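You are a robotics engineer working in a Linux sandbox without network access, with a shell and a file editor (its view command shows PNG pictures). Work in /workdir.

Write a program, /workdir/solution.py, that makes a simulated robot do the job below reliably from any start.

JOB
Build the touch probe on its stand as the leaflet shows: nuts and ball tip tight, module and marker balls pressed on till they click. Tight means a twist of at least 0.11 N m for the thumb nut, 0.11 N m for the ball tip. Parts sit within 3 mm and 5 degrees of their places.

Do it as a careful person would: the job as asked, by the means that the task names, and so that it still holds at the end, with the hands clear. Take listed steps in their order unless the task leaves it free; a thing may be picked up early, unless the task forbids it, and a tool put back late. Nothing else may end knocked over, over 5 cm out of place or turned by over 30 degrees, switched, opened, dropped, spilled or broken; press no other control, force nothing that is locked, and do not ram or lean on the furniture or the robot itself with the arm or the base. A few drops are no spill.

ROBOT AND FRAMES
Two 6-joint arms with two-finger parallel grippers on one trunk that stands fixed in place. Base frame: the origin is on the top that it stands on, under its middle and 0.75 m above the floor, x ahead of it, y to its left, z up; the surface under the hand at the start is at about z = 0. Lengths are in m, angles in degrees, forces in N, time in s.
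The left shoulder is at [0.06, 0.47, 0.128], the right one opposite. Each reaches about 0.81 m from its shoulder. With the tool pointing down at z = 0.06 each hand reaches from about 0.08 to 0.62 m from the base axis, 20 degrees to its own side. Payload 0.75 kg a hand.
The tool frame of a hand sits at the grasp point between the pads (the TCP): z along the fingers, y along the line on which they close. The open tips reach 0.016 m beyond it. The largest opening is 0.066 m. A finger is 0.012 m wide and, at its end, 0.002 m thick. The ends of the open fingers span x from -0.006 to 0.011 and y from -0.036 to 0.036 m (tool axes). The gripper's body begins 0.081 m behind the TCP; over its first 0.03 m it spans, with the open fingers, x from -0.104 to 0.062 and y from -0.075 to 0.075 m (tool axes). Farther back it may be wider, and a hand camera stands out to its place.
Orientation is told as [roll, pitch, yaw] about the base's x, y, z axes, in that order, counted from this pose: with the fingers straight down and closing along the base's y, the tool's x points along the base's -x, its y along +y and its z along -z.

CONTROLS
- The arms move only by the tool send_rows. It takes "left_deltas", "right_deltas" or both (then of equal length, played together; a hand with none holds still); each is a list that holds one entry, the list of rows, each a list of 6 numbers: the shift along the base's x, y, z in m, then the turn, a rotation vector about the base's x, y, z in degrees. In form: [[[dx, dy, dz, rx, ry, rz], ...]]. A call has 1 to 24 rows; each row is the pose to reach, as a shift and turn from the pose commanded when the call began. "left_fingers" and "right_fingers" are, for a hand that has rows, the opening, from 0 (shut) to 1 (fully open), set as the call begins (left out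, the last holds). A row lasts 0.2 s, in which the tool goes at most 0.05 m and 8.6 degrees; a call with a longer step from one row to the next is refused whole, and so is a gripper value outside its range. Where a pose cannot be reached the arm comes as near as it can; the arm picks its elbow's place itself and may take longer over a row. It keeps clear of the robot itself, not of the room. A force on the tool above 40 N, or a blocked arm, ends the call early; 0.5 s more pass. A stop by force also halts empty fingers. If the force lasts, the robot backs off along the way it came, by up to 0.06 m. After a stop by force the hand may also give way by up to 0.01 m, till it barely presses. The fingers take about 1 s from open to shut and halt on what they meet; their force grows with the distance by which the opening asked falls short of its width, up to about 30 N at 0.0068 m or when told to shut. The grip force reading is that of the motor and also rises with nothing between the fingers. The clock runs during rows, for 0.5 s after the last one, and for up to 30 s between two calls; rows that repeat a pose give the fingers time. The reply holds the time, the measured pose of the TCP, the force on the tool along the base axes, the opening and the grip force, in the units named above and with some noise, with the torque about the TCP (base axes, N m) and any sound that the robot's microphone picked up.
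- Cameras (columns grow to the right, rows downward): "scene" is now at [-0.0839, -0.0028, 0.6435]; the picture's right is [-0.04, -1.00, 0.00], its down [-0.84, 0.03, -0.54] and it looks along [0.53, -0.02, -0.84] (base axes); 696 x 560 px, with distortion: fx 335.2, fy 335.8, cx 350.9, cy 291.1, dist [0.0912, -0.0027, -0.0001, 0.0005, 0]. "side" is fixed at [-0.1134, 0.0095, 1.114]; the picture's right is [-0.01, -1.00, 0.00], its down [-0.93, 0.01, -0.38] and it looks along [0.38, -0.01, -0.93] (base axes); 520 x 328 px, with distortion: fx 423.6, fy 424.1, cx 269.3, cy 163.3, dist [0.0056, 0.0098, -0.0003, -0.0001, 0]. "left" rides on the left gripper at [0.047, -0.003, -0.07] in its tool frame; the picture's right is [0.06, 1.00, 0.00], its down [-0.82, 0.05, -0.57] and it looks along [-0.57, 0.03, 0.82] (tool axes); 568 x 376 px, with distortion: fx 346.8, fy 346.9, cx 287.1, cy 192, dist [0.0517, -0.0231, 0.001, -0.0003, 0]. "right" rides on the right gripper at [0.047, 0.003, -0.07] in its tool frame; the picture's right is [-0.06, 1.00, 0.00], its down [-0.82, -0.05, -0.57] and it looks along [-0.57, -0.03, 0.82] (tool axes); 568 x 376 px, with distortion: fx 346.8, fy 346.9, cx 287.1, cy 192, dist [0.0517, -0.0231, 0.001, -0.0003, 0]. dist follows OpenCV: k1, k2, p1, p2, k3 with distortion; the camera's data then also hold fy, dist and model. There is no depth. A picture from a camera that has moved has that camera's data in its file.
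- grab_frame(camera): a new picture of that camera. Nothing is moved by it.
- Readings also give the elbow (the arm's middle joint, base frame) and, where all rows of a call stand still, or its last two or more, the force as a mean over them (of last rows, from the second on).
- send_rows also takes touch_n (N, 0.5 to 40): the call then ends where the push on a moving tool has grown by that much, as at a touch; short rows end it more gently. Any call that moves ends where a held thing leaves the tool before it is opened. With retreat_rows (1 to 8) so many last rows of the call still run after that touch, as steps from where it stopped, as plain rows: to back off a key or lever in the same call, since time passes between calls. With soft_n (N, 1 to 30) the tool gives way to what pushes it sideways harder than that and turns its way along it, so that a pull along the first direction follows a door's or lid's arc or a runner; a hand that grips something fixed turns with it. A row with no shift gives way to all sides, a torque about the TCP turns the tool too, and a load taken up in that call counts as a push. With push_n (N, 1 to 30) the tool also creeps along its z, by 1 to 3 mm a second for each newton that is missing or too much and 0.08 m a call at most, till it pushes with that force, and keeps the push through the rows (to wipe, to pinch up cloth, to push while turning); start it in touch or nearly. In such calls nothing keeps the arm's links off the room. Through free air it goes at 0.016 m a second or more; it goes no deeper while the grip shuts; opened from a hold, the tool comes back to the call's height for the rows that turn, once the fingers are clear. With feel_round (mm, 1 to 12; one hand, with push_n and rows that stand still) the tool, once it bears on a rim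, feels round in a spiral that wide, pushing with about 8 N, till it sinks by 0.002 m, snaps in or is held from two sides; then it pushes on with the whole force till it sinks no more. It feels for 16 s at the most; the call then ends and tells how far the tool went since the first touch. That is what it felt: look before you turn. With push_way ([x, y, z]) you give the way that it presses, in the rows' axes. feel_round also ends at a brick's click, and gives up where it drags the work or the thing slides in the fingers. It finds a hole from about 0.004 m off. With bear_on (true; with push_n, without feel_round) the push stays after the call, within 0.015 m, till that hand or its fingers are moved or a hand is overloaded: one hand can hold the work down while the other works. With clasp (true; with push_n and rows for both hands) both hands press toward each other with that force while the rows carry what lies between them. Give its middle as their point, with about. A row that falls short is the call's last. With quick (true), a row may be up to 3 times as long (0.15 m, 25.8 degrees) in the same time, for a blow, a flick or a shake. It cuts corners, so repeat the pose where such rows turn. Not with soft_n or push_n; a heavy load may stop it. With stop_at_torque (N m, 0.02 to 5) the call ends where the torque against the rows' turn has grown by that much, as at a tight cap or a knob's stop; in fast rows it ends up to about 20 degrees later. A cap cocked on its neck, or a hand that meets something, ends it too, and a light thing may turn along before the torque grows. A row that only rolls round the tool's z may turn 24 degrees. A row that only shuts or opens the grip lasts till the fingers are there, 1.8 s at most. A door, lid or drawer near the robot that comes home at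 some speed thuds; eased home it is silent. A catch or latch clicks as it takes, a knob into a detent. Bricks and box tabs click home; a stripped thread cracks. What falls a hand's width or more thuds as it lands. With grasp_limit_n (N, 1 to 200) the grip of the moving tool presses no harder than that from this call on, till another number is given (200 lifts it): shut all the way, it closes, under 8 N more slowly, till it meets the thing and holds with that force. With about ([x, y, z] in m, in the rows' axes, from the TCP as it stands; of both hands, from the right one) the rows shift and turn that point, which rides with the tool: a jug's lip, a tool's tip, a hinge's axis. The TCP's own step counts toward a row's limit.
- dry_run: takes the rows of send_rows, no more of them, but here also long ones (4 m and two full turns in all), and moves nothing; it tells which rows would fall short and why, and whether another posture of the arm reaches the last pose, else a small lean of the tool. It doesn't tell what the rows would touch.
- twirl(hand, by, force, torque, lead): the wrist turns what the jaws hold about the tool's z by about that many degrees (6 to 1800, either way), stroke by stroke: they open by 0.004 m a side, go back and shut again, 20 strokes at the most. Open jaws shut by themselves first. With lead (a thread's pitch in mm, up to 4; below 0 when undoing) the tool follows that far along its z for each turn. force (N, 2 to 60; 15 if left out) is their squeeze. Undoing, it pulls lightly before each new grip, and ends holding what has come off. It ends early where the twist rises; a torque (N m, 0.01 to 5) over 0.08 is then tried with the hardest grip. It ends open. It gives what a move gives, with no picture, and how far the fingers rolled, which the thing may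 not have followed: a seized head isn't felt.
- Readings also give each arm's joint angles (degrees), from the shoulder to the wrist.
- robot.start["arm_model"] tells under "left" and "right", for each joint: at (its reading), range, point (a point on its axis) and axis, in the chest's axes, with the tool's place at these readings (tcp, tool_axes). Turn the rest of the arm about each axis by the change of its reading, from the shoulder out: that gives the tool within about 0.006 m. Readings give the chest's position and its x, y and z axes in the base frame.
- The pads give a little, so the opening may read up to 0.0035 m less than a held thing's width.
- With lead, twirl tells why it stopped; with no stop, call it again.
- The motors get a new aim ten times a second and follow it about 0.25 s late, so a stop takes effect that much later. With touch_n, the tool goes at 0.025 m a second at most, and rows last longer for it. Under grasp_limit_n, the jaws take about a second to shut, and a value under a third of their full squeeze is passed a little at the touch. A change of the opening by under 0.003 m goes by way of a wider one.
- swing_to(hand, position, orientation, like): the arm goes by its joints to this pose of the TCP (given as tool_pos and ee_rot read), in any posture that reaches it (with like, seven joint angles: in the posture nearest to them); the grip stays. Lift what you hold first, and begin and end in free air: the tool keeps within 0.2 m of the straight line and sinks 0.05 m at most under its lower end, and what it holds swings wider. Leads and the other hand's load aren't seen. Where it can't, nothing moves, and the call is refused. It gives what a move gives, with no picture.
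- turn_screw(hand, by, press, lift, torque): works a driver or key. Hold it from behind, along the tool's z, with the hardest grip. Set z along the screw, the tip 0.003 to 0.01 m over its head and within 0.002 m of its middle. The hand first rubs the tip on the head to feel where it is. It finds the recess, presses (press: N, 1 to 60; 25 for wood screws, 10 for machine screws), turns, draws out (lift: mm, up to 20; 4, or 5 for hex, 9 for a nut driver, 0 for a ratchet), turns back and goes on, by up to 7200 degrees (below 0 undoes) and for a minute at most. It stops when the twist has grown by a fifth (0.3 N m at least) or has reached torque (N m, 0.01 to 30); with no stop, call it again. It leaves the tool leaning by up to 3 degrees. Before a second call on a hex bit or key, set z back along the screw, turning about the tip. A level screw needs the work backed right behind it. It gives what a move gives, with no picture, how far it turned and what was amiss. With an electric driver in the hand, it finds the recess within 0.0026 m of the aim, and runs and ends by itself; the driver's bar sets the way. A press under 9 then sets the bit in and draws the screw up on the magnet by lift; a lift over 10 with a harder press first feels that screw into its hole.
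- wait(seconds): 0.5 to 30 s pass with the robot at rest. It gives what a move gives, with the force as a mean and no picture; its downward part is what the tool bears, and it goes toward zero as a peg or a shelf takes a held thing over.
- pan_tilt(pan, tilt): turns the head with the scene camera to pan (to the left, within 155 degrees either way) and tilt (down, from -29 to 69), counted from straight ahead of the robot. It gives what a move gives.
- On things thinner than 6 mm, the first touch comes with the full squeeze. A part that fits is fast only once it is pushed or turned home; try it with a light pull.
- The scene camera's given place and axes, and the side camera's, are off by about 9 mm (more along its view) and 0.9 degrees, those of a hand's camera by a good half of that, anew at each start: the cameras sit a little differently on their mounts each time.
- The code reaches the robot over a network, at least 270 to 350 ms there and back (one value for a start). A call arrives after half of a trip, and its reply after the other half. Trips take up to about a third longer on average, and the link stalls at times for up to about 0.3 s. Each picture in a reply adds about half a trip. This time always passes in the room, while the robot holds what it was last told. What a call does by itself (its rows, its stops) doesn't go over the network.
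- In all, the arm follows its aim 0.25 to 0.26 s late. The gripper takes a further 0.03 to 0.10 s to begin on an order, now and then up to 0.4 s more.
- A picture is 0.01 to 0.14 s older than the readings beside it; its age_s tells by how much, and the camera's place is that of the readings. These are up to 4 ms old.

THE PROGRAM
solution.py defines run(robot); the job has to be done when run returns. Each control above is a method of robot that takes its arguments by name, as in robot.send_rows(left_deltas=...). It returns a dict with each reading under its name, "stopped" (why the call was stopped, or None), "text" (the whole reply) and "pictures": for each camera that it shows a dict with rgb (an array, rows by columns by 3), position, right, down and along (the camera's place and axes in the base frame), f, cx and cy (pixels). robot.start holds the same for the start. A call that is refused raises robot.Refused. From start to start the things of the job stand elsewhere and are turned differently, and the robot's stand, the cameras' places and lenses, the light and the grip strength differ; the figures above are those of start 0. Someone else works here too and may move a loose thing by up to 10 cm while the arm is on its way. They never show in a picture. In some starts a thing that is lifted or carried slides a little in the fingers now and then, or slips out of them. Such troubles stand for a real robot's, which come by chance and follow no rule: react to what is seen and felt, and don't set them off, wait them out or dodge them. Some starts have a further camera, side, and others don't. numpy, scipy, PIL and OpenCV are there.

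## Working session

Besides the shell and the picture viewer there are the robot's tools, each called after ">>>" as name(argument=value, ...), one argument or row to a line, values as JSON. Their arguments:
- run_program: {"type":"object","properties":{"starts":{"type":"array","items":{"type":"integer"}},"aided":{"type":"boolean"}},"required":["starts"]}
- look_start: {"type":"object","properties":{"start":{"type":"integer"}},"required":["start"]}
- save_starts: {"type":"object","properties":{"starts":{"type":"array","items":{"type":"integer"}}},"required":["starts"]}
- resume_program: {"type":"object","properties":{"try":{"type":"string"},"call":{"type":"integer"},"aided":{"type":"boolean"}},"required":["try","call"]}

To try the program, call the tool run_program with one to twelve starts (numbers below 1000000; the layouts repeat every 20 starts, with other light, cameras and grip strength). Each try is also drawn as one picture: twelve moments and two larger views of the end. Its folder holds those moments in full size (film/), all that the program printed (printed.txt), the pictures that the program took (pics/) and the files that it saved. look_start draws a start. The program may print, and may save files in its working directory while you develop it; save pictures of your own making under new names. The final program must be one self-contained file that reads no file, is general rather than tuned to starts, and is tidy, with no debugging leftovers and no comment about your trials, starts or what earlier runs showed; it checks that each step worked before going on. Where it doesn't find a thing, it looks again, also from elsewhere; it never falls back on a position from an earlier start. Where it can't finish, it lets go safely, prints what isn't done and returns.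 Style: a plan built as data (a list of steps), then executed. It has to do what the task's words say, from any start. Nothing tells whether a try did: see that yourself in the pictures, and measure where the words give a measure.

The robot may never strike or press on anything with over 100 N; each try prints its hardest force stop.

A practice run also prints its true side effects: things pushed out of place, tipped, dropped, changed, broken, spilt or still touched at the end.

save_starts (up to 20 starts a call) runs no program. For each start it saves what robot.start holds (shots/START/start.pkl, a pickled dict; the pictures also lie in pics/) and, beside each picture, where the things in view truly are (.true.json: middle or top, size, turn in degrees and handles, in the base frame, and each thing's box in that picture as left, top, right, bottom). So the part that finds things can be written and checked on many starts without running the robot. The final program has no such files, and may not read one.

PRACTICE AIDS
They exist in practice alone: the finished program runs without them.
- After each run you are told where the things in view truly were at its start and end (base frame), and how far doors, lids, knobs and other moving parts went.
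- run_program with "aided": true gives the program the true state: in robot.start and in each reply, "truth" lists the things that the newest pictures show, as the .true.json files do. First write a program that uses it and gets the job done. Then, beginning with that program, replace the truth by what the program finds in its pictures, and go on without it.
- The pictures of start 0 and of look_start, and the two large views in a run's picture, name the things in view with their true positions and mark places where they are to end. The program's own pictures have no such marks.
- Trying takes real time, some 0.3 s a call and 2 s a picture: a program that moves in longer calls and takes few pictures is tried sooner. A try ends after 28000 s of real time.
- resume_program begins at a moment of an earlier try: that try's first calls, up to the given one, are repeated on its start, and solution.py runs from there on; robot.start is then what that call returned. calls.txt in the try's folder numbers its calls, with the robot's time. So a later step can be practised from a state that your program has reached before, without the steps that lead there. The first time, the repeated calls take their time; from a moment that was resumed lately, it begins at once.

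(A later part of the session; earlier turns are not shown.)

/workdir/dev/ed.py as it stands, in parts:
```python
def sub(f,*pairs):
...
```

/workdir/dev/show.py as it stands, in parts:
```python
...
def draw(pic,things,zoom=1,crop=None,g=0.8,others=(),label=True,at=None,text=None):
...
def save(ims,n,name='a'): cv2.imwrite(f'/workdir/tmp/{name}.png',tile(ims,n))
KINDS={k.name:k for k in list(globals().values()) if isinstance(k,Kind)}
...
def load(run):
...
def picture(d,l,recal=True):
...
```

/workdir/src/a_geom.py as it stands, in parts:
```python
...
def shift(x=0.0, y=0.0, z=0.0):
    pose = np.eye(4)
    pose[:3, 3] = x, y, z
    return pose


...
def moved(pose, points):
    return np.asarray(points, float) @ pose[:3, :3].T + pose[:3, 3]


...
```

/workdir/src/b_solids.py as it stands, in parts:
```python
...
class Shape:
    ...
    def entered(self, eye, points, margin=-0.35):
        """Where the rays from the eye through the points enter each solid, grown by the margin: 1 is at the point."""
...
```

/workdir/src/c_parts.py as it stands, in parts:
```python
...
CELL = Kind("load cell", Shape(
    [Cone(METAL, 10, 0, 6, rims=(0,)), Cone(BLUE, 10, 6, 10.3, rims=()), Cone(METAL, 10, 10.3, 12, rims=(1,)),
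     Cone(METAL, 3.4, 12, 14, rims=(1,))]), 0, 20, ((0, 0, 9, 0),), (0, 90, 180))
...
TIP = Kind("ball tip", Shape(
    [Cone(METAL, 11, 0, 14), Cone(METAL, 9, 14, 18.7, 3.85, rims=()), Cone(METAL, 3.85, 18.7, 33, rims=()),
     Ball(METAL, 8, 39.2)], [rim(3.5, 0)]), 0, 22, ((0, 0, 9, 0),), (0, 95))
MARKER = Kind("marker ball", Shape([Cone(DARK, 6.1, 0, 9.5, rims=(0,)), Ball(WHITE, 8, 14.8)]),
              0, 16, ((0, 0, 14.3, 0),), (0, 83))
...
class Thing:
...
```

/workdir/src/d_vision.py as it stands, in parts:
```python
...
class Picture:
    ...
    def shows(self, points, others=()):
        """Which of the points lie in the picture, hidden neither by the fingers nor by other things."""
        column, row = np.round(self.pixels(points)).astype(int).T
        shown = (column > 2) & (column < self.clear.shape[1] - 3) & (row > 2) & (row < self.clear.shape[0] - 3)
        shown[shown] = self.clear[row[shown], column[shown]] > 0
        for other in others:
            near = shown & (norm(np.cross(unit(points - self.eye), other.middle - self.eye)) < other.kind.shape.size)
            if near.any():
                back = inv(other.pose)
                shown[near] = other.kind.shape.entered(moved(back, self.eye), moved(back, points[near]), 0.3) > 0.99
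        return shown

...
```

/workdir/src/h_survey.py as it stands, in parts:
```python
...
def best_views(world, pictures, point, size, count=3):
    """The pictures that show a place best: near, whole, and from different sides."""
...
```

```bash
cd /workdir && cat src/f_world.py src/g_calibrate.py src/h_survey.py
```

```text
from e_arm import *

# ---------------------------------------------------------------- the workplace

WORK_DEPTH = 195.0  # the free room behind the stand's middle; other things may stand beyond it
MAST = Kind("mast", Shape([Cone(DARK, 58, 0, 25), Cone(DARK, 25, 25, 700)]))
ARM_BASE = Kind("arm base", Shape([Cone(DARK, 108, 0, 15), Cone(DARK, 75, 15, 150)]))


def view_pose(point, yaw, lean, spot):
    """The tool pose that has a point at a spot of its frame. A lean above zero makes the camera look steeper."""
    return shift(*point) @ spun(2, yaw) @ spun(1, lean) @ DOWN @ shift(*-np.asarray(spot, float))


def in_view(distance, up=0.0):
    """The spot in the tool's frame that the hand camera sees so far off, so many degrees above its middle."""
    return np.array([47, 0, -70]) + distance * np.array([-np.sin((35 - up) * RAD), 0, np.cos((35 - up) * RAD)])


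class World:
    """What stands where, and how to move among it."""

    def __init__(self, robot):
        self.robot = robot
        self.arms = [Arm(robot, side) for side in ("left", "right")]
        self.fixtures = [Thing(MAST, np.eye(4))] + [Thing(ARM_BASE, shift(*arm.linkage.shoulder[:2]))
                                                    for arm in self.arms]
        self.stand, self.parts, self.boards = None, [], []
        self.busy = set(self.arms)
        self.chance = np.random.default_rng(0)

    def whim(self, size):
        """A random amount, so that a thing tried again isn't tried in just the same way."""
        return self.chance.uniform(-size, size)

    def floor(self, point):
        """The height of the table or board under a point."""
        return BOARD.shape.height * any(board.distance(np.r_[point[:2], 4]) < 0 for board in self.boards)

    def gaps(self, balls, ignore=()):
        """The gap between a set of balls and each thing near them, the table first."""
        gaps = [(balls[:, 2] - balls[:, 3]).min()]
        for thing in self.fixtures + self.boards + self.parts:
            near = balls[norm(balls[:, :3] - thing.middle) - balls[:, 3] < thing.kind.shape.size + 20]
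            if len(near) and thing not in ignore:
                gaps.append((thing.distance(near[:, :3]) - near[:, 3]).min())
        return np.array(gaps)

    def overreach(self, balls):
        """How far the balls that are low enough to meet something reach beyond the work area."""
        low = balls[balls[:, 2] - balls[:, 3] < 270]
        if self.stand is None or not len(low):
            return 0.0
        return max((low[:, 0] + low[:, 3]).max() - self.stand.pose[0, 3] - WORK_DEPTH, 0.0)

    def swept(self, arm, way, opening):
        """The balls of the hand and of its load all along a way."""
        stops = [way[0]] + [q for a, b in zip(way, way[1:])
                            for q in np.linspace(a, b, 2 + int(np.abs(b - a) @ [0.6, 0.6, 0.4, 0.3, 0.3, 0.1]))[1:]]
        balls = [arm.balls(q, opening) for q in stops]
        if arm.load:
            corners = moved(arm.grip, arm.load.kind.shape.corners[::3])
            balls += [np.c_[moved(arm.tool(q), corners), np.zeros(len(corners))] for q in stops]
        return np.concatenate(balls)

    def travel(self, arm, pose, opening=None):
        """Takes the tool to a pose by the lowest way that is clear, after parking the other arm."""
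        for other in self.busy - {arm}:
            self.park(other)
        self.busy = {arm}
        return self.fly(arm, pose, opening)

    def park(self, arm):
        x, y, _ = arm.linkage.shoulder
        self.fly(arm, shift(x + 190, y, 260) @ DOWN)
        self.busy = self.busy - {arm}

    def fly(self, arm, pose, opening=None):
        ends = [arm.q, np.clip(arm.solve(pose), JOINT_LOW, JOINT_HIGH)]
        widest, ignore = max(arm.opening, opening or 0), [arm.load]
        at_ends = np.concatenate([self.swept(arm, [q], widest) for q in ends])
        wanted = min(18, self.gaps(at_ends, ignore).min() - 2)
        heights = [arm.linkage.frames(q)[1][2, 3] for q in ends]
        for height in [0, *np.arange(min(heights) + 40, 480, 40), 480]:
            rise, fall = ([np.clip(arm.solve(shift(z=z) @ arm.tool(q)), JOINT_LOW, JOINT_HIGH)
                           for z in np.linspace(0, max(height - start, 0), 4)[1:] if z > 0]
                          for q, start in zip(ends, heights))
            way = [*rise, *fall[::-1], ends[1]]
            balls = self.swept(arm, [arm.q] + way, widest)
            if self.gaps(balls, ignore).min() >= wanted and self.overreach(balls) <= self.overreach(at_ends) + 8:
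                break
        return arm.move(way, opening)

    def viewpoint(self, arm, point, spot, yaw, lean, opening=WIDEST):
        """The clear and reachable view of a point that is nearest to the wished yaw and lean, or None."""
        options = sorted(itertools.product(range(-180, 180, 20), range(-50, 31, 10)),
                         key=lambda option: abs(option[0]) + 2.5 * abs(option[1] - lean))
        for turned, leaned in options:
            pose = view_pose(point, yaw + turned, leaned, spot)
            q = arm.solve(pose)
            if spare_range(q) > 4:
                balls = arm.balls(q, opening)
                if self.gaps(balls).min() > 14 and self.overreach(balls) <= self.overreach(np.r_[point, 10][None]):
                    return pose
        return None
from f_world import *

# ---------------------------------------------------------------- calibration
# The arms' readings are off by some degrees, so each arm learns its errors from views of the stand.

LIKELY_ERRORS = np.repeat([2.0, 2.0, 4.0, 0.6, 1.5, 0.3], 3)
STAND_VIEWS = (  # distance, yaw from the arm's own direction, lean
    (330, 0, 0), (250, 0, 20), (230, 60, 0), (210, 130, 10), (230, 0, -20), (200, -60, 0), (230, -130, 10), (190, 0, 10))
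FINGER_EDGES = np.array([[[6.7, 0.19, 15.9], [-0.2, -0.11, 14.9]], [[8.6, 2.31, 12.9], [14.67, 16.0, -17.65]],
                         [[-2.2, -0.02, 13.2], [-14.8, 3.52, -21.2]]])


def find_stand(world):
    """Finds the stand with the head camera, which is turned elsewhere if it doesn't show it."""
    for head in (None, (0, 55), (25, 50), (-25, 50)):
        if head:
            world.robot.pan_tilt(pan=head[0], tilt=head[1])
        picture = Picture(world.robot.grab_frame(camera="scene")["pictures"]["scene"])
        guesses = itertools.product((200, 330, 460), (-195, -65, 65, 195), range(-40, 50, 10))
        best = matches(STAND, [shift(x, y) @ spun(2, yaw) for x, y, yaw in guesses], [picture], 70)[0]
        best = matches(STAND, [best.pose], [picture], 15)[0]
        if best.score > 0.4:
            world.stand = Thing(STAND, best.pose, built_in=True)
            world.parts.append(world.stand)
            return True
    return False


def sight_stand(picture, stand, slack):
    """The stand's pose as a picture has it, searched within the slack, and the share of its edges that fits."""
    along, rolls = picture.pose[:3, 2], np.linspace(-1, 1, 7) * slack / 8
    poses = [about(stand.middle, np.r_[depth * along, roll * along]) @ stand.pose
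             for roll in rolls for depth in (-slack / 4, 0, slack / 4)]
    fits = []
    for guess in matches(STAND, poses, [picture], slack)[:3]:
        for reach in (8, 4):
            motion, _, share = picture.fit([guess], doubts(15, 5), reach=reach)
            guess.pose = motion @ guess.pose
        fits.append(guess.pose)
    turned = [Thing(STAND, pose @ spun(2, yaw)) for pose in fits for yaw in range(0, 360, 90)]
    fits = [(picture.fit([thing], doubts(5, 2), reach=2.5), thing) for thing in turned]
    (motion, _, share), thing = max(fits, key=lambda fit: fit[0][2])
    return motion @ thing.pose, share


def sight_fingers(arm, pictures):
    """The camera's mount as the fingers' edges tell it, from the mean of some pictures."""
    mean = copy(pictures[0])
    mean.smooth, mean.pose = np.mean([picture.smooth for picture in pictures], 0), arm.mount
    mean.clear = np.ones_like(mean.clear)
    edges = [line_points(*((edge + arm.opening / 2 * Y) * [1, side, 1])) for edge in FINGER_EDGES for side in (-1, 1)]
    fingers = Thing(Kind("fingers", Shape([Ball(DARK, 0.1, 0)], edges)), np.eye(4))
    motion, _, share = mean.fit([fingers], doubts(3, 0.15), reach=14, pivot=mean.eye)
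    return inv(motion) @ arm.mount if share > 0.6 else None


def adjust(world, sightings, mounts):
    """Sets the arms' errors and the stand's pose so that they agree with all that was seen."""
    first = world.stand.pose

    def misses(values):
        world.stand.pose = shift(*values[:2]) @ first @ spun(2, values[2])
        for arm, errors in zip(world.arms, values[3:].reshape(2, -1)):
            arm.set_errors(errors * LIKELY_ERRORS)
        lifted = shift(z=50)
        seen = [step_between(world.stand.pose @ lifted, arm.tool(q) @ arm.mount @ pose @ lifted)
                for arm, q, pose in sightings]
        seen += [step_between(inv(mount), inv(arm.mount)) * [3, 3, 3, 1, 1, 1] for arm, mount in mounts.items()]
        return np.r_[(np.array(seen) / np.repeat([0.3, 0.12], 3)).ravel(), values[3:]]

    rough = least_squares(misses, np.zeros(39), max_nfev=8).x
    return misses(least_squares(misses, rough, loss="soft_l1", f_scale=1.5, max_nfev=12).x)


def calibrate(world):
    """Learns each arm's errors; tells whether both arms saw the stand well enough."""
    sightings, mounts = [], {}
    for arm in world.arms:
        pictures, count = [], 0
        for distance, yaw, lean in STAND_VIEWS:
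            target = world.stand.pose[:3, 3] + 30 * Z
            yaw += bearing(target - arm.linkage.shoulder)
            pose = world.viewpoint(arm, target, in_view(distance if count else 330, 3), yaw, lean)
            if pose is None:
                continue
            world.travel(arm, pose, WIDEST)
            pictures.append(arm.look())
            seen, share = sight_stand(pictures[-1], world.stand, (70, 30, 30, 16)[min(count, 3)])
            quarter = 90 * round(rotvec(inv(world.stand.pose) @ seen)[2] / 90)
            if not sightings:
                world.stand.pose, quarter = world.stand.pose @ spun(2, quarter), 0
            if share > 0.5 and not quarter:
                count += 1
                sightings.append((arm, arm.q, inv(pictures[-1].pose) @ seen))
                adjust(world, sightings, mounts)
        mount = sight_fingers(arm, pictures)
        if mount is not None:
            mounts[arm] = mount
        if count < 4:
            return False
    adjust(world, sightings, mounts)
    return True
from g_calibrate import *

# ---------------------------------------------------------------- finding the parts

SURVEY = (  # where the left hand looks (x, y) and with which yaw; the right hand mirrors it
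    (230, 50, -80), (470, 50, -50), (490, 260, -60), (240, 260, -100), (240, 480, -100), (490, 480, -50),
    (490, 520, 50), (240, 520, 90), (240, 270, 90), (490, 290, 30), (470, 60, -10), (220, 70, 10))
TABLE = np.stack(np.meshgrid(np.arange(680.0, 60, -1), np.arange(680.0, -680, -1), [0.0], indexing="ij"), -1)[:, :, 0]
SIGNAL_COLOURS = {MODULE: GREEN, STEM: RED, BUSH: TEAL, NUT: BRASS}
LIKELY = 0.42  # the least score of a match worth a closer look


def table_map(pictures, images, height, steepness):
    """Lays images, one for each picture, on the table; the greater the steepness, the more steep views count."""
    total, weight = 0, np.zeros(TABLE.shape[:2], np.float32)
    coarse = cv2.resize(TABLE, None, fx=0.125, fy=0.125, interpolation=cv2.INTER_AREA) + height * Z
    for picture, image in zip(pictures, images):
        share = ((picture.eye[2] - height) / norm(coarse - picture.eye)) ** steepness
        pixels, share = (cv2.resize(layer.astype(np.float32), weight.shape[::-1])
                         for layer in (picture.pixels(coarse), share))
        share *= cv2.remap(picture.clear, pixels, None, cv2.INTER_NEAREST)
        laid = cv2.remap(image, pixels, None, cv2.INTER_LINEAR, borderMode=cv2.BORDER_REPLICATE)
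        total, weight = total + np.atleast_3d(laid) * share[..., None], weight + share
    return total / (weight[..., None] + 1e-30), weight > 1e-9


def overview(pictures):
    """A picture of the table as from far above, put together from the given ones."""
    image, seen = table_map(pictures, [picture.smooth for picture in pictures], 8, 20)
    picture = Picture(dict(rgb=image.clip(0, 255), f=10000, cx=0, cy=0), frame(TABLE[0, 0] + 10008 * Z, -Z, -Y))
    picture.smooth, picture.clear = image, cv2.erode(seen.astype(np.uint8), np.ones((5, 5), np.uint8))
    return picture


def oddness(picture):
    """How much each pixel differs from its surroundings."""
    small = cv2.resize(picture.smooth.clip(0, 255).astype(np.uint8), None, fx=0.25, fy=0.25)
    usual = cv2.resize(cv2.medianBlur(small, 13), picture.clear.shape[::-1])
    return np.minimum(np.abs(picture.smooth - usual).max(2), 60) / 60


def peaks(response, least, count):
    """The places on the table where a response is greatest."""
    response = cv2.GaussianBlur(response.astype(np.float32), (0, 0), 4)
    rows, columns = np.nonzero((response >= cv2.dilate(response, np.ones((15, 15), np.uint8))) & (response > least))
    return TABLE[rows, columns][np.argsort(-response[rows, columns])[:count]]


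def resting_poses(world, kind, point, tilts=None, step=20):
    """Poses in which a kind of thing may rest, with its middle over a point."""
    poses = []
    for lean in tilts or kind.rests:
        if lean % 180:
            turns = [spun(2, yaw) @ spun(1, lean) @ spun(2, spin)
                     for yaw in range(0, 180 if kind.reversible and lean == 90 else 360, step)
                     for spin in range(0, kind.period or 1, 90 if kind.period == 180 else 20)]
        else:
            turns = [spun(2, yaw) @ spun(1, lean)
                     for yaw in np.arange(0, kind.period or 1, min(15, 300 / kind.shape.radius))]
        for rotation in turns:
            thing = Thing(kind, rotation)
            poses.append(shift(*(point - thing.middle)[:2], world.floor(point) - thing.bottom) @ rotation)
    return poses


def best_views(world, pictures, point, size, count=3):
    """The pictures that show a place best: near, whole, and from different sides."""
    around = point + size * np.r_[heading(np.arange(0, 360, 60)), [Z]] + 12 * Z
    shown = {picture: picture.shows(around, [world.stand]).mean() for picture in pictures}
    chosen = []
    for _ in range(count):
        def merit(picture):
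            apart = min([angle_between(picture.eye - point, other.eye - point) for other in chosen] + [35])
            return shown[picture] ** 3 * (apart + 8) * (min(angle_between(picture.eye - point, Z), 30) + 25) \
                * picture.scale(point) ** 1.5
        left = [picture for picture in pictures if picture not in chosen and shown[picture] > 0.6]
        chosen += sorted(left, key=merit)[-1:]
    return chosen


def overlaps(thing, others):
    core = moved(thing.pose, 0.5 * (thing.kind.shape.corners[::4] + thing.kind.shape.middle))
    return any(other.distance(core).min() < 0 for other in others)


def find_boards(world, pictures, above):
    for point in peaks(cv2.blur(above.layers[WOOD + 2].astype(np.float32), (230, 230)), 20, 12):
        if any(norm(point - board.middle) < 200 for board in world.boards):
            continue
        board = matches(BOARD, resting_poses(world, BOARD, point), [above], 60)[0]
        if board.score > 0.55 and not overlaps(board, world.boards):
            board.pose = above.fit([board], np.diag([9, 9, 1e-4, 1e-4, 1e-4, 4]))[0] @ board.pose
            turns = [board.pose @ spun(2, yaw) for yaw in range(0, 360, 90)]
            near = sorted(pictures, key=lambda picture: norm(picture.eye - board.middle))[:8]
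            world.fixtures.append(max((matches(kind, turns, near, 2)[0] for kind in PEGS), key=lambda pegs: pegs.score))
            world.boards.append(board)


def find_parts(world, pictures, above, kinds):
    """Adds to the world those parts of the given kinds that it lacks and the pictures show."""
    def lacking(kind):
        return KIT[kind] - sum(part.kind is kind for part in world.parts)

    def recognise(kind, point):
        views = best_views(world, pictures, point, 0.8 * kind.shape.radius)
        if not views:
            return Thing(kind, shift(*point), 0.0)
        return matches(kind, resting_poses(world, kind, point), views, min(0.8 * kind.shape.size, 20), (-4, 0, 4, 8),
                       [world.stand], play=0.8)[0]

    def admit(candidates):
        for thing in sorted(candidates, key=lambda thing: -thing.score):
            if thing.score > LIKELY and not overlaps(thing, world.parts + world.fixtures + spare):
                (world.parts if lacking(thing.kind) else spare).append(thing)

    spare, wanted = [], [kind for kind in KIT if kind in kinds and lacking(kind)]
    for kind in wanted:
        if kind in SIGNAL_COLOURS:
            admit([recognise(kind, point) for point in peaks(above.layers[SIGNAL_COLOURS[kind] + 2], -50, 10)])
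        elif kind.shape.radius > 30:
            guesses = [matches(kind, resting_poses(world, kind, np.array([360, y, 0]))[::1 if kind is STAR else 5],
                               [above], 220)[0] for y in range(-440, 441, 220)]
            admit([recognise(kind, guess.middle * [1, 1, 0]) for guess in guesses])
    if {TIP, CELL, MARKER} & set(wanted):
        odd = table_map(pictures, [oddness(picture) for picture in pictures], 13, 2)[0]
        points = [point for point in peaks(odd, 0.2, 400)
                  if min(thing.distance(point + 10 * Z) for thing in world.parts + world.fixtures) > 4]
        admit([recognise(kind, point) for point in points[:45] for kind in (TIP, CELL, MARKER)])


def survey(world):
    """Looks over the whole table with both hands and finds the loose parts anew."""
    pictures = []
    for arm in sorted(world.arms, key=lambda arm: arm not in world.busy):
        side = np.sign(arm.linkage.shoulder[1])
        for x, y, yaw in SURVEY:
            pose = world.viewpoint(arm, np.array([x, side * y, 0]), in_view(300, 3), side * yaw + world.whim(25), 10)
            if pose is not None:
                world.travel(arm, pose, WIDEST)
                pictures.append(arm.look())
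    above = overview(pictures)
    if not world.boards:
        find_boards(world, pictures, above)
    world.parts = [part for part in world.parts if part.built_in]
    find_parts(world, pictures, above, KIT)
```

```bash
cd /workdir && cat build.py dev/hooks.py dev/m_survey.py dev/show.py dev/ed.py dev/t_detect.py
```

```text
"""python build.py            -> final program
   python build.py dev/x.py   -> program with development hooks and the main() of that file"""
import sys,glob,re
files=sorted(glob.glob('/workdir/src/*.py'))
text=open(files[0]).read().rstrip()+'\n'
for f in files[1:]: text+='\n\n'+re.sub(r'^from [a-z]_\w+ import \*\n','',open(f).read(),flags=re.M).strip()+'\n'
if sys.argv[1:]:
    text=text.replace('def run(robot):','def main(robot):')+open('/workdir/dev/hooks.py').read()
    for f in sys.argv[1:]: text+='\n'+open(f).read()
open('/workdir/solution.py','w').write(text); compile(text,'solution.py','exec'); print(len(text.split('\n')),'lines')


# ---- development hooks
import pickle,time,traceback,sys
np.set_printoptions(precision=2,suppress=True,linewidth=200)
LOG=[]; STATE={}
def note(*a):
    LOG.append(dict(what='note',n=STATE.get('n'),text=' '.join(str(x) for x in a)))
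def brief(p): return np.r_[p[:3,3],tilt(p),bearing(p[:3,0])].round(1)
def snap(w): return dict(parts=[(t.kind.name,t.pose.copy(),t.score,t.built_in) for t in w.parts],boards=[(t.kind.name,t.pose.copy()) for t in w.boards],extra=[(t.kind.name,t.pose.copy()) for t in w.fixtures[3:]],
    arms=[dict(offsets=a.offsets,mount=a.mount,given_mount=a.given_mount,footing=a.footing,bias=a.bias,aim=a.aim,linkage=dict(a.linkage.__dict__)) for a in w.arms],busy=[a.side for a in w.busy])
class Spy:
    def __init__(s,robot): s.robot=robot; s.start=robot.start; s.Refused=robot.Refused; STATE['n']=0
    def __getattr__(s,name):
        def call(**k):
            t=time.time(); r=getattr(s.robot,name)(**k); STATE['n']+=1
            if r.get('truth'): STATE['truth']=r['truth']
            LOG.append(dict(what='call',n=STATE['n'],name=name,k=k,dt=time.time()-t,at=time.time(),r={a:b for a,b in r.items() if a!='pictures'},by=[f.name for f in traceback.extract_stack()[-8:-1]]))
            return r
        return call
_look=Arm.look
def look(s):
    p=_look(s); p.n=STATE['n']
    LOG.append(dict(what='look',n=p.n,side=s.side,png=cv2.imencode('.png',p.rgb)[1],pose=p.pose.copy(),q=p.q,opening=s.opening,tool=s.pose,focal=p.focal,centre=p.centre,lens=p.lens,by=traceback.extract_stack()[-2].name))
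    return p
Arm.look=look
def spy_on(name,show):
    f=globals()[name]
    def g(*a,**k):
        r=f(*a,**k); note(name,show(r,*a,**k)); return r
    globals()[name]=g
spy_on('sight_stand',lambda r,p,s,sl:(brief(r[0]),round(r[1],2)))
spy_on('adjust',lambda r,w,s,m:(brief(w.stand.pose),r[:-36].reshape(-1,6).std(0),np.abs(r[-36:]).max().round(1)))
spy_on('sight_fingers',lambda r,a,p:None if r is None else step_between(a.mount,r))
def run(robot):
    t0=time.time(); spy=Spy(robot)
    try: main(spy)
    except Exception: traceback.print_exc(limit=-4,file=sys.stdout)
    finally:
        start={k:v for k,v in robot.start.items() if k!='pictures'}
        pickle.dump(dict(log=LOG,start=start,world=snap(STATE['world']) if 'world' in STATE else None),open('data.pkl','wb'))
        open('notes.txt','w').write(''.join(f"{l['n']} {l['text']}\n" for l in LOG if l['what']=='note'))
        print('real',round(time.time()-t0),'calls',round(sum(l['dt'] for l in LOG if l['what']=='call')))
_init=World.__init__
def init(s,robot): _init(s,robot); STATE['world']=s
World.__init__=init
def main(robot):
    w=World(robot)
    for a in w.arms: w.park(a)
    find_stand(w); ok=calibrate(w)
    print(ok,brief(w.stand.pose),LOG[-1]['text'][-70:])
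    for arm in w.arms[::-1]:
        s=np.sign(arm.linkage.shoulder[1])
        for x,y,yaw in ((230,50,-80),(460,50,-50),(470,260,-60),(240,260,-100),(240,480,-100),(470,480,-50),(470,500,50),(240,500,90),(240,270,90),(470,270,40),(470,60,-10),(220,70,10)):
            pose=w.viewpoint(arm,np.array([x,s*y,0.]),in_view(300,3),s*yaw,10)
            if pose is None: note('noview',x,y); continue
            w.travel(arm,pose); arm.look()
import sys,pickle,json,time,glob,os; sys.path.insert(0,'/workdir/src'); sys.path.insert(0,'/workdir/dev')
os.environ['OMP_NUM_THREADS']=os.environ['OPENBLAS_NUM_THREADS']='1'
exec("from "+sorted(glob.glob("/workdir/src/*.py"))[-1].split("/")[-1][:-3]+" import *")
from util import gam,tile
np.set_printoptions(precision=2,suppress=True,linewidth=220)
def draw(pic,things,zoom=1,crop=None,g=0.8,others=(),label=True,at=None,text=None):
    im=cv2.resize(gam(pic.rgb[:,:,::-1],g),None,fx=zoom,fy=zoom,interpolation=cv2.INTER_CUBIC)
    for t in things:
        tr=pic.trace(t,others)
        for u,w in zip(tr.pixels,tr.weights): cv2.circle(im,tuple(int(v) for v in np.round(((u+0.5)*zoom-0.5)*16)),9 if zoom>1 else 2,(255,0,255) if w>.45 else (255,255,0),-1,cv2.LINE_AA,4)
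        if label and not crop and len(tr.pixels): cv2.putText(im,f'{t.kind.name.split()[-1]} {t.score:.2f}',tuple(int(v) for v in tr.pixels.max(0)*zoom),0,0.38,(0,0,255),1,cv2.LINE_AA)
    if crop:
        c=pic.pixels(things[0].middle if at is None else at)*zoom
        im=cv2.getRectSubPix(im,(crop,crop),(float(np.clip(round(c[0]),0,im.shape[1]-1))+.5,float(np.clip(round(c[1]),0,im.shape[0]-1))+.5))
    if text: cv2.putText(im,text,(3,12),0,0.42,(0,255,255),1,cv2.LINE_AA)
    return im
def save(ims,n,name='a'): cv2.imwrite(f'/workdir/tmp/{name}.png',tile(ims,n))
KINDS={k.name:k for k in list(globals().values()) if isinstance(k,Kind)}
class FakeRobot: pass
def load(run):
    d=pickle.load(open(glob.glob(f'/workdir/runs/{run}')[-1]+'/data.pkl','rb'))
    r=FakeRobot(); r.start=dict(d['start']); r.start['pictures']=pickle.load(open('/workdir/shots/0/start.pkl','rb'))['pictures']
    w=World(r)
    for a,s in zip(w.arms,d['world']['arms']):
        for k in ('offsets','mount','given_mount','footing'): setattr(a,k,s[k])
    w.parts=[Thing(KINDS[n],p,s,b) for n,p,s,b in d['world']['parts']]; w.stand=w.parts[0]
    d['w']=w; d['looks']=[l for l in d['log'] if l['what']=='look']
    return d
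def picture(d,l,recal=True):
    a=[a for a in d['w'].arms if a.side==l['side']][0]
    p=Picture(dict(rgb=cv2.imdecode(l['png'],1),f=l['focal'][0],fy=l['focal'][1],cx=l['centre'][0],cy=l['centre'][1],dist=l['lens']),a.tool(l['q'])@a.mount if recal else l['pose'])
    p.tool=a.tool(l['q']) if recal else l['tool']
    p.cover_fingers(p.tool,l['opening']); p.arm=a; p.q=l['q']; p.n=l['n']; p.opening=l['opening']
    if not a.casts:
        a.casts=[None]; a.casts=[picture(d,m).cast for m in d['looks'] if m['side']==l['side'] and m['n']<140][:15]
    if a.casts and a.casts[0] is not None: p.cast=np.median(a.casts,0)
    return p
def sub(f,*pairs):
    f='/workdir/src/'+f if '/' not in f else f; s=open(f).read()
    for a,b in zip(pairs[::2],pairs[1::2]):
        if isinstance(a,tuple):
            assert s.count(a[0])==1,(s.count(a[0]),a[0]); i=s.index(a[0]); j=s.index(a[1],i+1) if a[1] else len(s); s=s[:i]+b+s[j:]
        else:
            assert s.count(a)==1,(s.count(a),a); s=s.replace(a,b)
    open(f,'w').write(s)
import sys,warnings; sys.path.insert(0,'/workdir/dev')
from show import *
import h_survey
ims=[]
_m=h_survey.matches
for run in sys.argv[1:]:
    ALL=[]
    def m(*a,**k):
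        r=_m(*a,**k)
        if 'play' in k: ALL.append(r[0])
        return r
    h_survey.matches=m
    d=load(run); w=d['w']; w.parts=w.parts[:1]; P=[picture(d,l) for l in d['looks'] if l['by'] in('main','survey')][:24]
    t0=time.time(); above=overview(P); t1=time.time(); find_boards(w,P,above); t2=time.time(); find_parts(w,P,above,KIT)
    print(run,'times',round(t1-t0),round(t2-t1),round(time.time()-t2),'n',len(w.parts)-1,[(t.kind.name[-1],round(float(t.score),2),round(bearing(t.pose[:3,0]))) for t in w.boards+w.fixtures[3:]])
    E=[]
    for t in d['start']['truth']:
        c=np.array(t['centre'])*1000; g=min([p for p in w.parts if p.kind.name==t['name']] or [w.stand],key=lambda p:norm(p.middle-c))
        tl=tilt(g.pose); e=g.middle-c; dt=min(abs(tl-t['tilt']),abs(180-tl-t['tilt']) if g.kind.reversible else 999)
        if norm(e)>(6 if g.kind is not STAR else 18) or dt>12: print('   off',t['name'],c,e,round(tl),t['tilt'],round(float(g.score),2))
    print('   low',{k.name.split()[-1][:4]:round(min([float(p.score) for p in w.parts if p.kind is k] or [0]),2) for k in KIT})
    F=[t for t in ALL if t not in w.parts and not overlaps(t,w.parts)]
    print('   false',[(t.kind.name.split()[-1],round(float(t.score),2),t.middle[:2].astype(int).tolist()) for t in sorted(F,key=lambda t:-t.score)[:4]])
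    ims.append(draw(above,w.parts+w.boards+w.fixtures[3:],g=1)[50:590])
save(ims[:3],1)
```

```bash
cd /workdir && python - <<'E'
import sys; sys.path.insert(0,'dev')
from ed import sub
sub('d_vision.py',"""                shown[near] = other.kind.shape.entered(moved(back, self.eye), moved(back, points[near]), 0.3) > 0.99
""","""                entered = other.kind.shape.entered(moved(back, self.eye), moved(back, points[near]), 0.3)
                shown[near] = entered.min(0) > 0.99
""")
E
time python dev/t_detect.py 009_start0 009_start1 009_start2
```

```text
009_start0 times 0 3 16 n 16 [('d', 0.77, 0), ('d', 0.73, 2), ('B', 0.16, 0), ('A', 0.01, -178)]
   off load cell [157. -50.   7.] [ 146.74 -104.25    0.  ] 180 0 0.68
   off load cell [ 304. -153.    7.] [-0.26 -1.25  0.  ] 180 0 0.68
   off load cell [ 232. -383.   15.] [ 71.74 228.75  -8.  ] 180 0 0.68
   off tool plate [385. 216.  54.] [ -31.32 -864.51   -7.5 ] 0 0 0.42
   off probe stem [ 411. -445.   36.] [217. -16. -22.] 90 0 0.55
   off ball tip [ 261. -456.   32.] [352.   795.   -13.88] 95 0 0.56
   off marker ball [ 199. -250.   20.] [  30.78 -135.31   -4.6 ] 0 0 0.58
   low {'ring': 0.84, 'plat': 0.42, 'star': 0.71, 'modu': 0.7, 'stem': 0.55, 'bush': 0.87, 'nut': 0.82, 'tip': 0.56, 'cell': 0.68, 'ball': 0.54}
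   false [('tip', 0.55, [628, 563]), ('tip', 0.55, [635, 607]), ('tip', 0.54, [684, -594]), ('tip', 0.54, [611, 658])]
009_start1 times 0 4 18 n 17 [('d', 0.87, 0), ('d', 0.68, 2), ('d', 0.57, 3), ('B', 0.27, 0), ('A', 0.11, -178), ('A', 0.12, 3)]
   off sensor ring [452. 464.  12.] [-7.94  1.14 -2.  ] 0 7 0.81
   off load cell [ 207. -245.    7.] [ 225.09 -163.42    8.  ] 180 0 0.67
   off load cell [ 434. -408.   15.] [-1.91 -0.42  0.  ] 180 0 0.67
   off probe stem [ 197. -524.   10.] [435. -15.  -4.] 90 90 0.58
   low {'ring': 0.81, 'plat': 0.61, 'star': 0.7, 'modu': 0.7, 'stem': 0.58, 'bush': 0.88, 'nut': 0.8, 'tip': 0.62, 'cell': 0.67, 'ball': 0.54}
   false [('tip', 0.61, [636, -457]), ('tip', 0.57, [644, -462]), ('tip', 0.54, [410, -640]), ('tip', 0.54, [671, 421])]
009_start2 times 0 4 17 n 17 [('d', 0.69, 2), ('d', 0.87, 0), ('d', 0.79, 10), ('B', -0.05, -88), ('B', 0.21, 0), ('A', 0.39, 10)]
   off load cell [ 397. -490.   15.] [-4.01  1.25  0.  ] 180 0 0.58
   off load cell [535.  -8.   7.] [-4.11  3.11  0.  ] 180 0 0.71
   off load cell [ 488. -323.   15.] [-4.26  2.24  4.  ] 180 0 0.6
   off tool plate [466.  91.  46.] [-141.06 -138.8    -2.7 ] 0 0 1.0
   off probe stem [ 228. -289.   28.] [ 403. -249.  -22.] 90 0 0.59
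   off ball tip [ 386. -399.   32.] [274.   614.   -13.88] 95 0 0.59
   low {'ring': 0.8, 'plat': 0, 'star': 0.61, 'modu': 0.69, 'stem': 0.59, 'bush': 0.76, 'nut': 0.58, 'tip': 0.59, 'cell': 0.58, 'ball': 0.58}
   false [('tip', 0.58, [676, 486]), ('tip', 0.56, [683, 276]), ('tip', 0.55, [678, 432]), ('tip', 0.55, [136, 522])]
real	1m4.983s
user	1m4.580s
sys	0m0.646s
```

View /workdir/tmp/a.png

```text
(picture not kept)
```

```bash
cd /workdir && cat > tmp/t1.py <<'E'
import sys; sys.path.insert(0,'/workdir/dev')
from show import *
ims=[]
for run in ['009_start0','009_start1','009_start2']:
    d=load(run); w=d['w']; P=[picture(d,l) for l in d['looks'] if l['by'] in('main','survey')][:24]
    for t in d['start']['truth']:
        k=KINDS.get(t['name'])
        if k in (CELL,TIP,MARKER):
            c=np.array(t['centre'])*1000; th=Thing(k,shift(*(c-k.shape.middle)))
            for p in best_views(w,P,c*[1,1,0],10,4):
                ims.append(draw(p,[],4,130,at=c,g=1))
save(ims,10)
E
python tmp/t1.py
```

```text
(no output)
```

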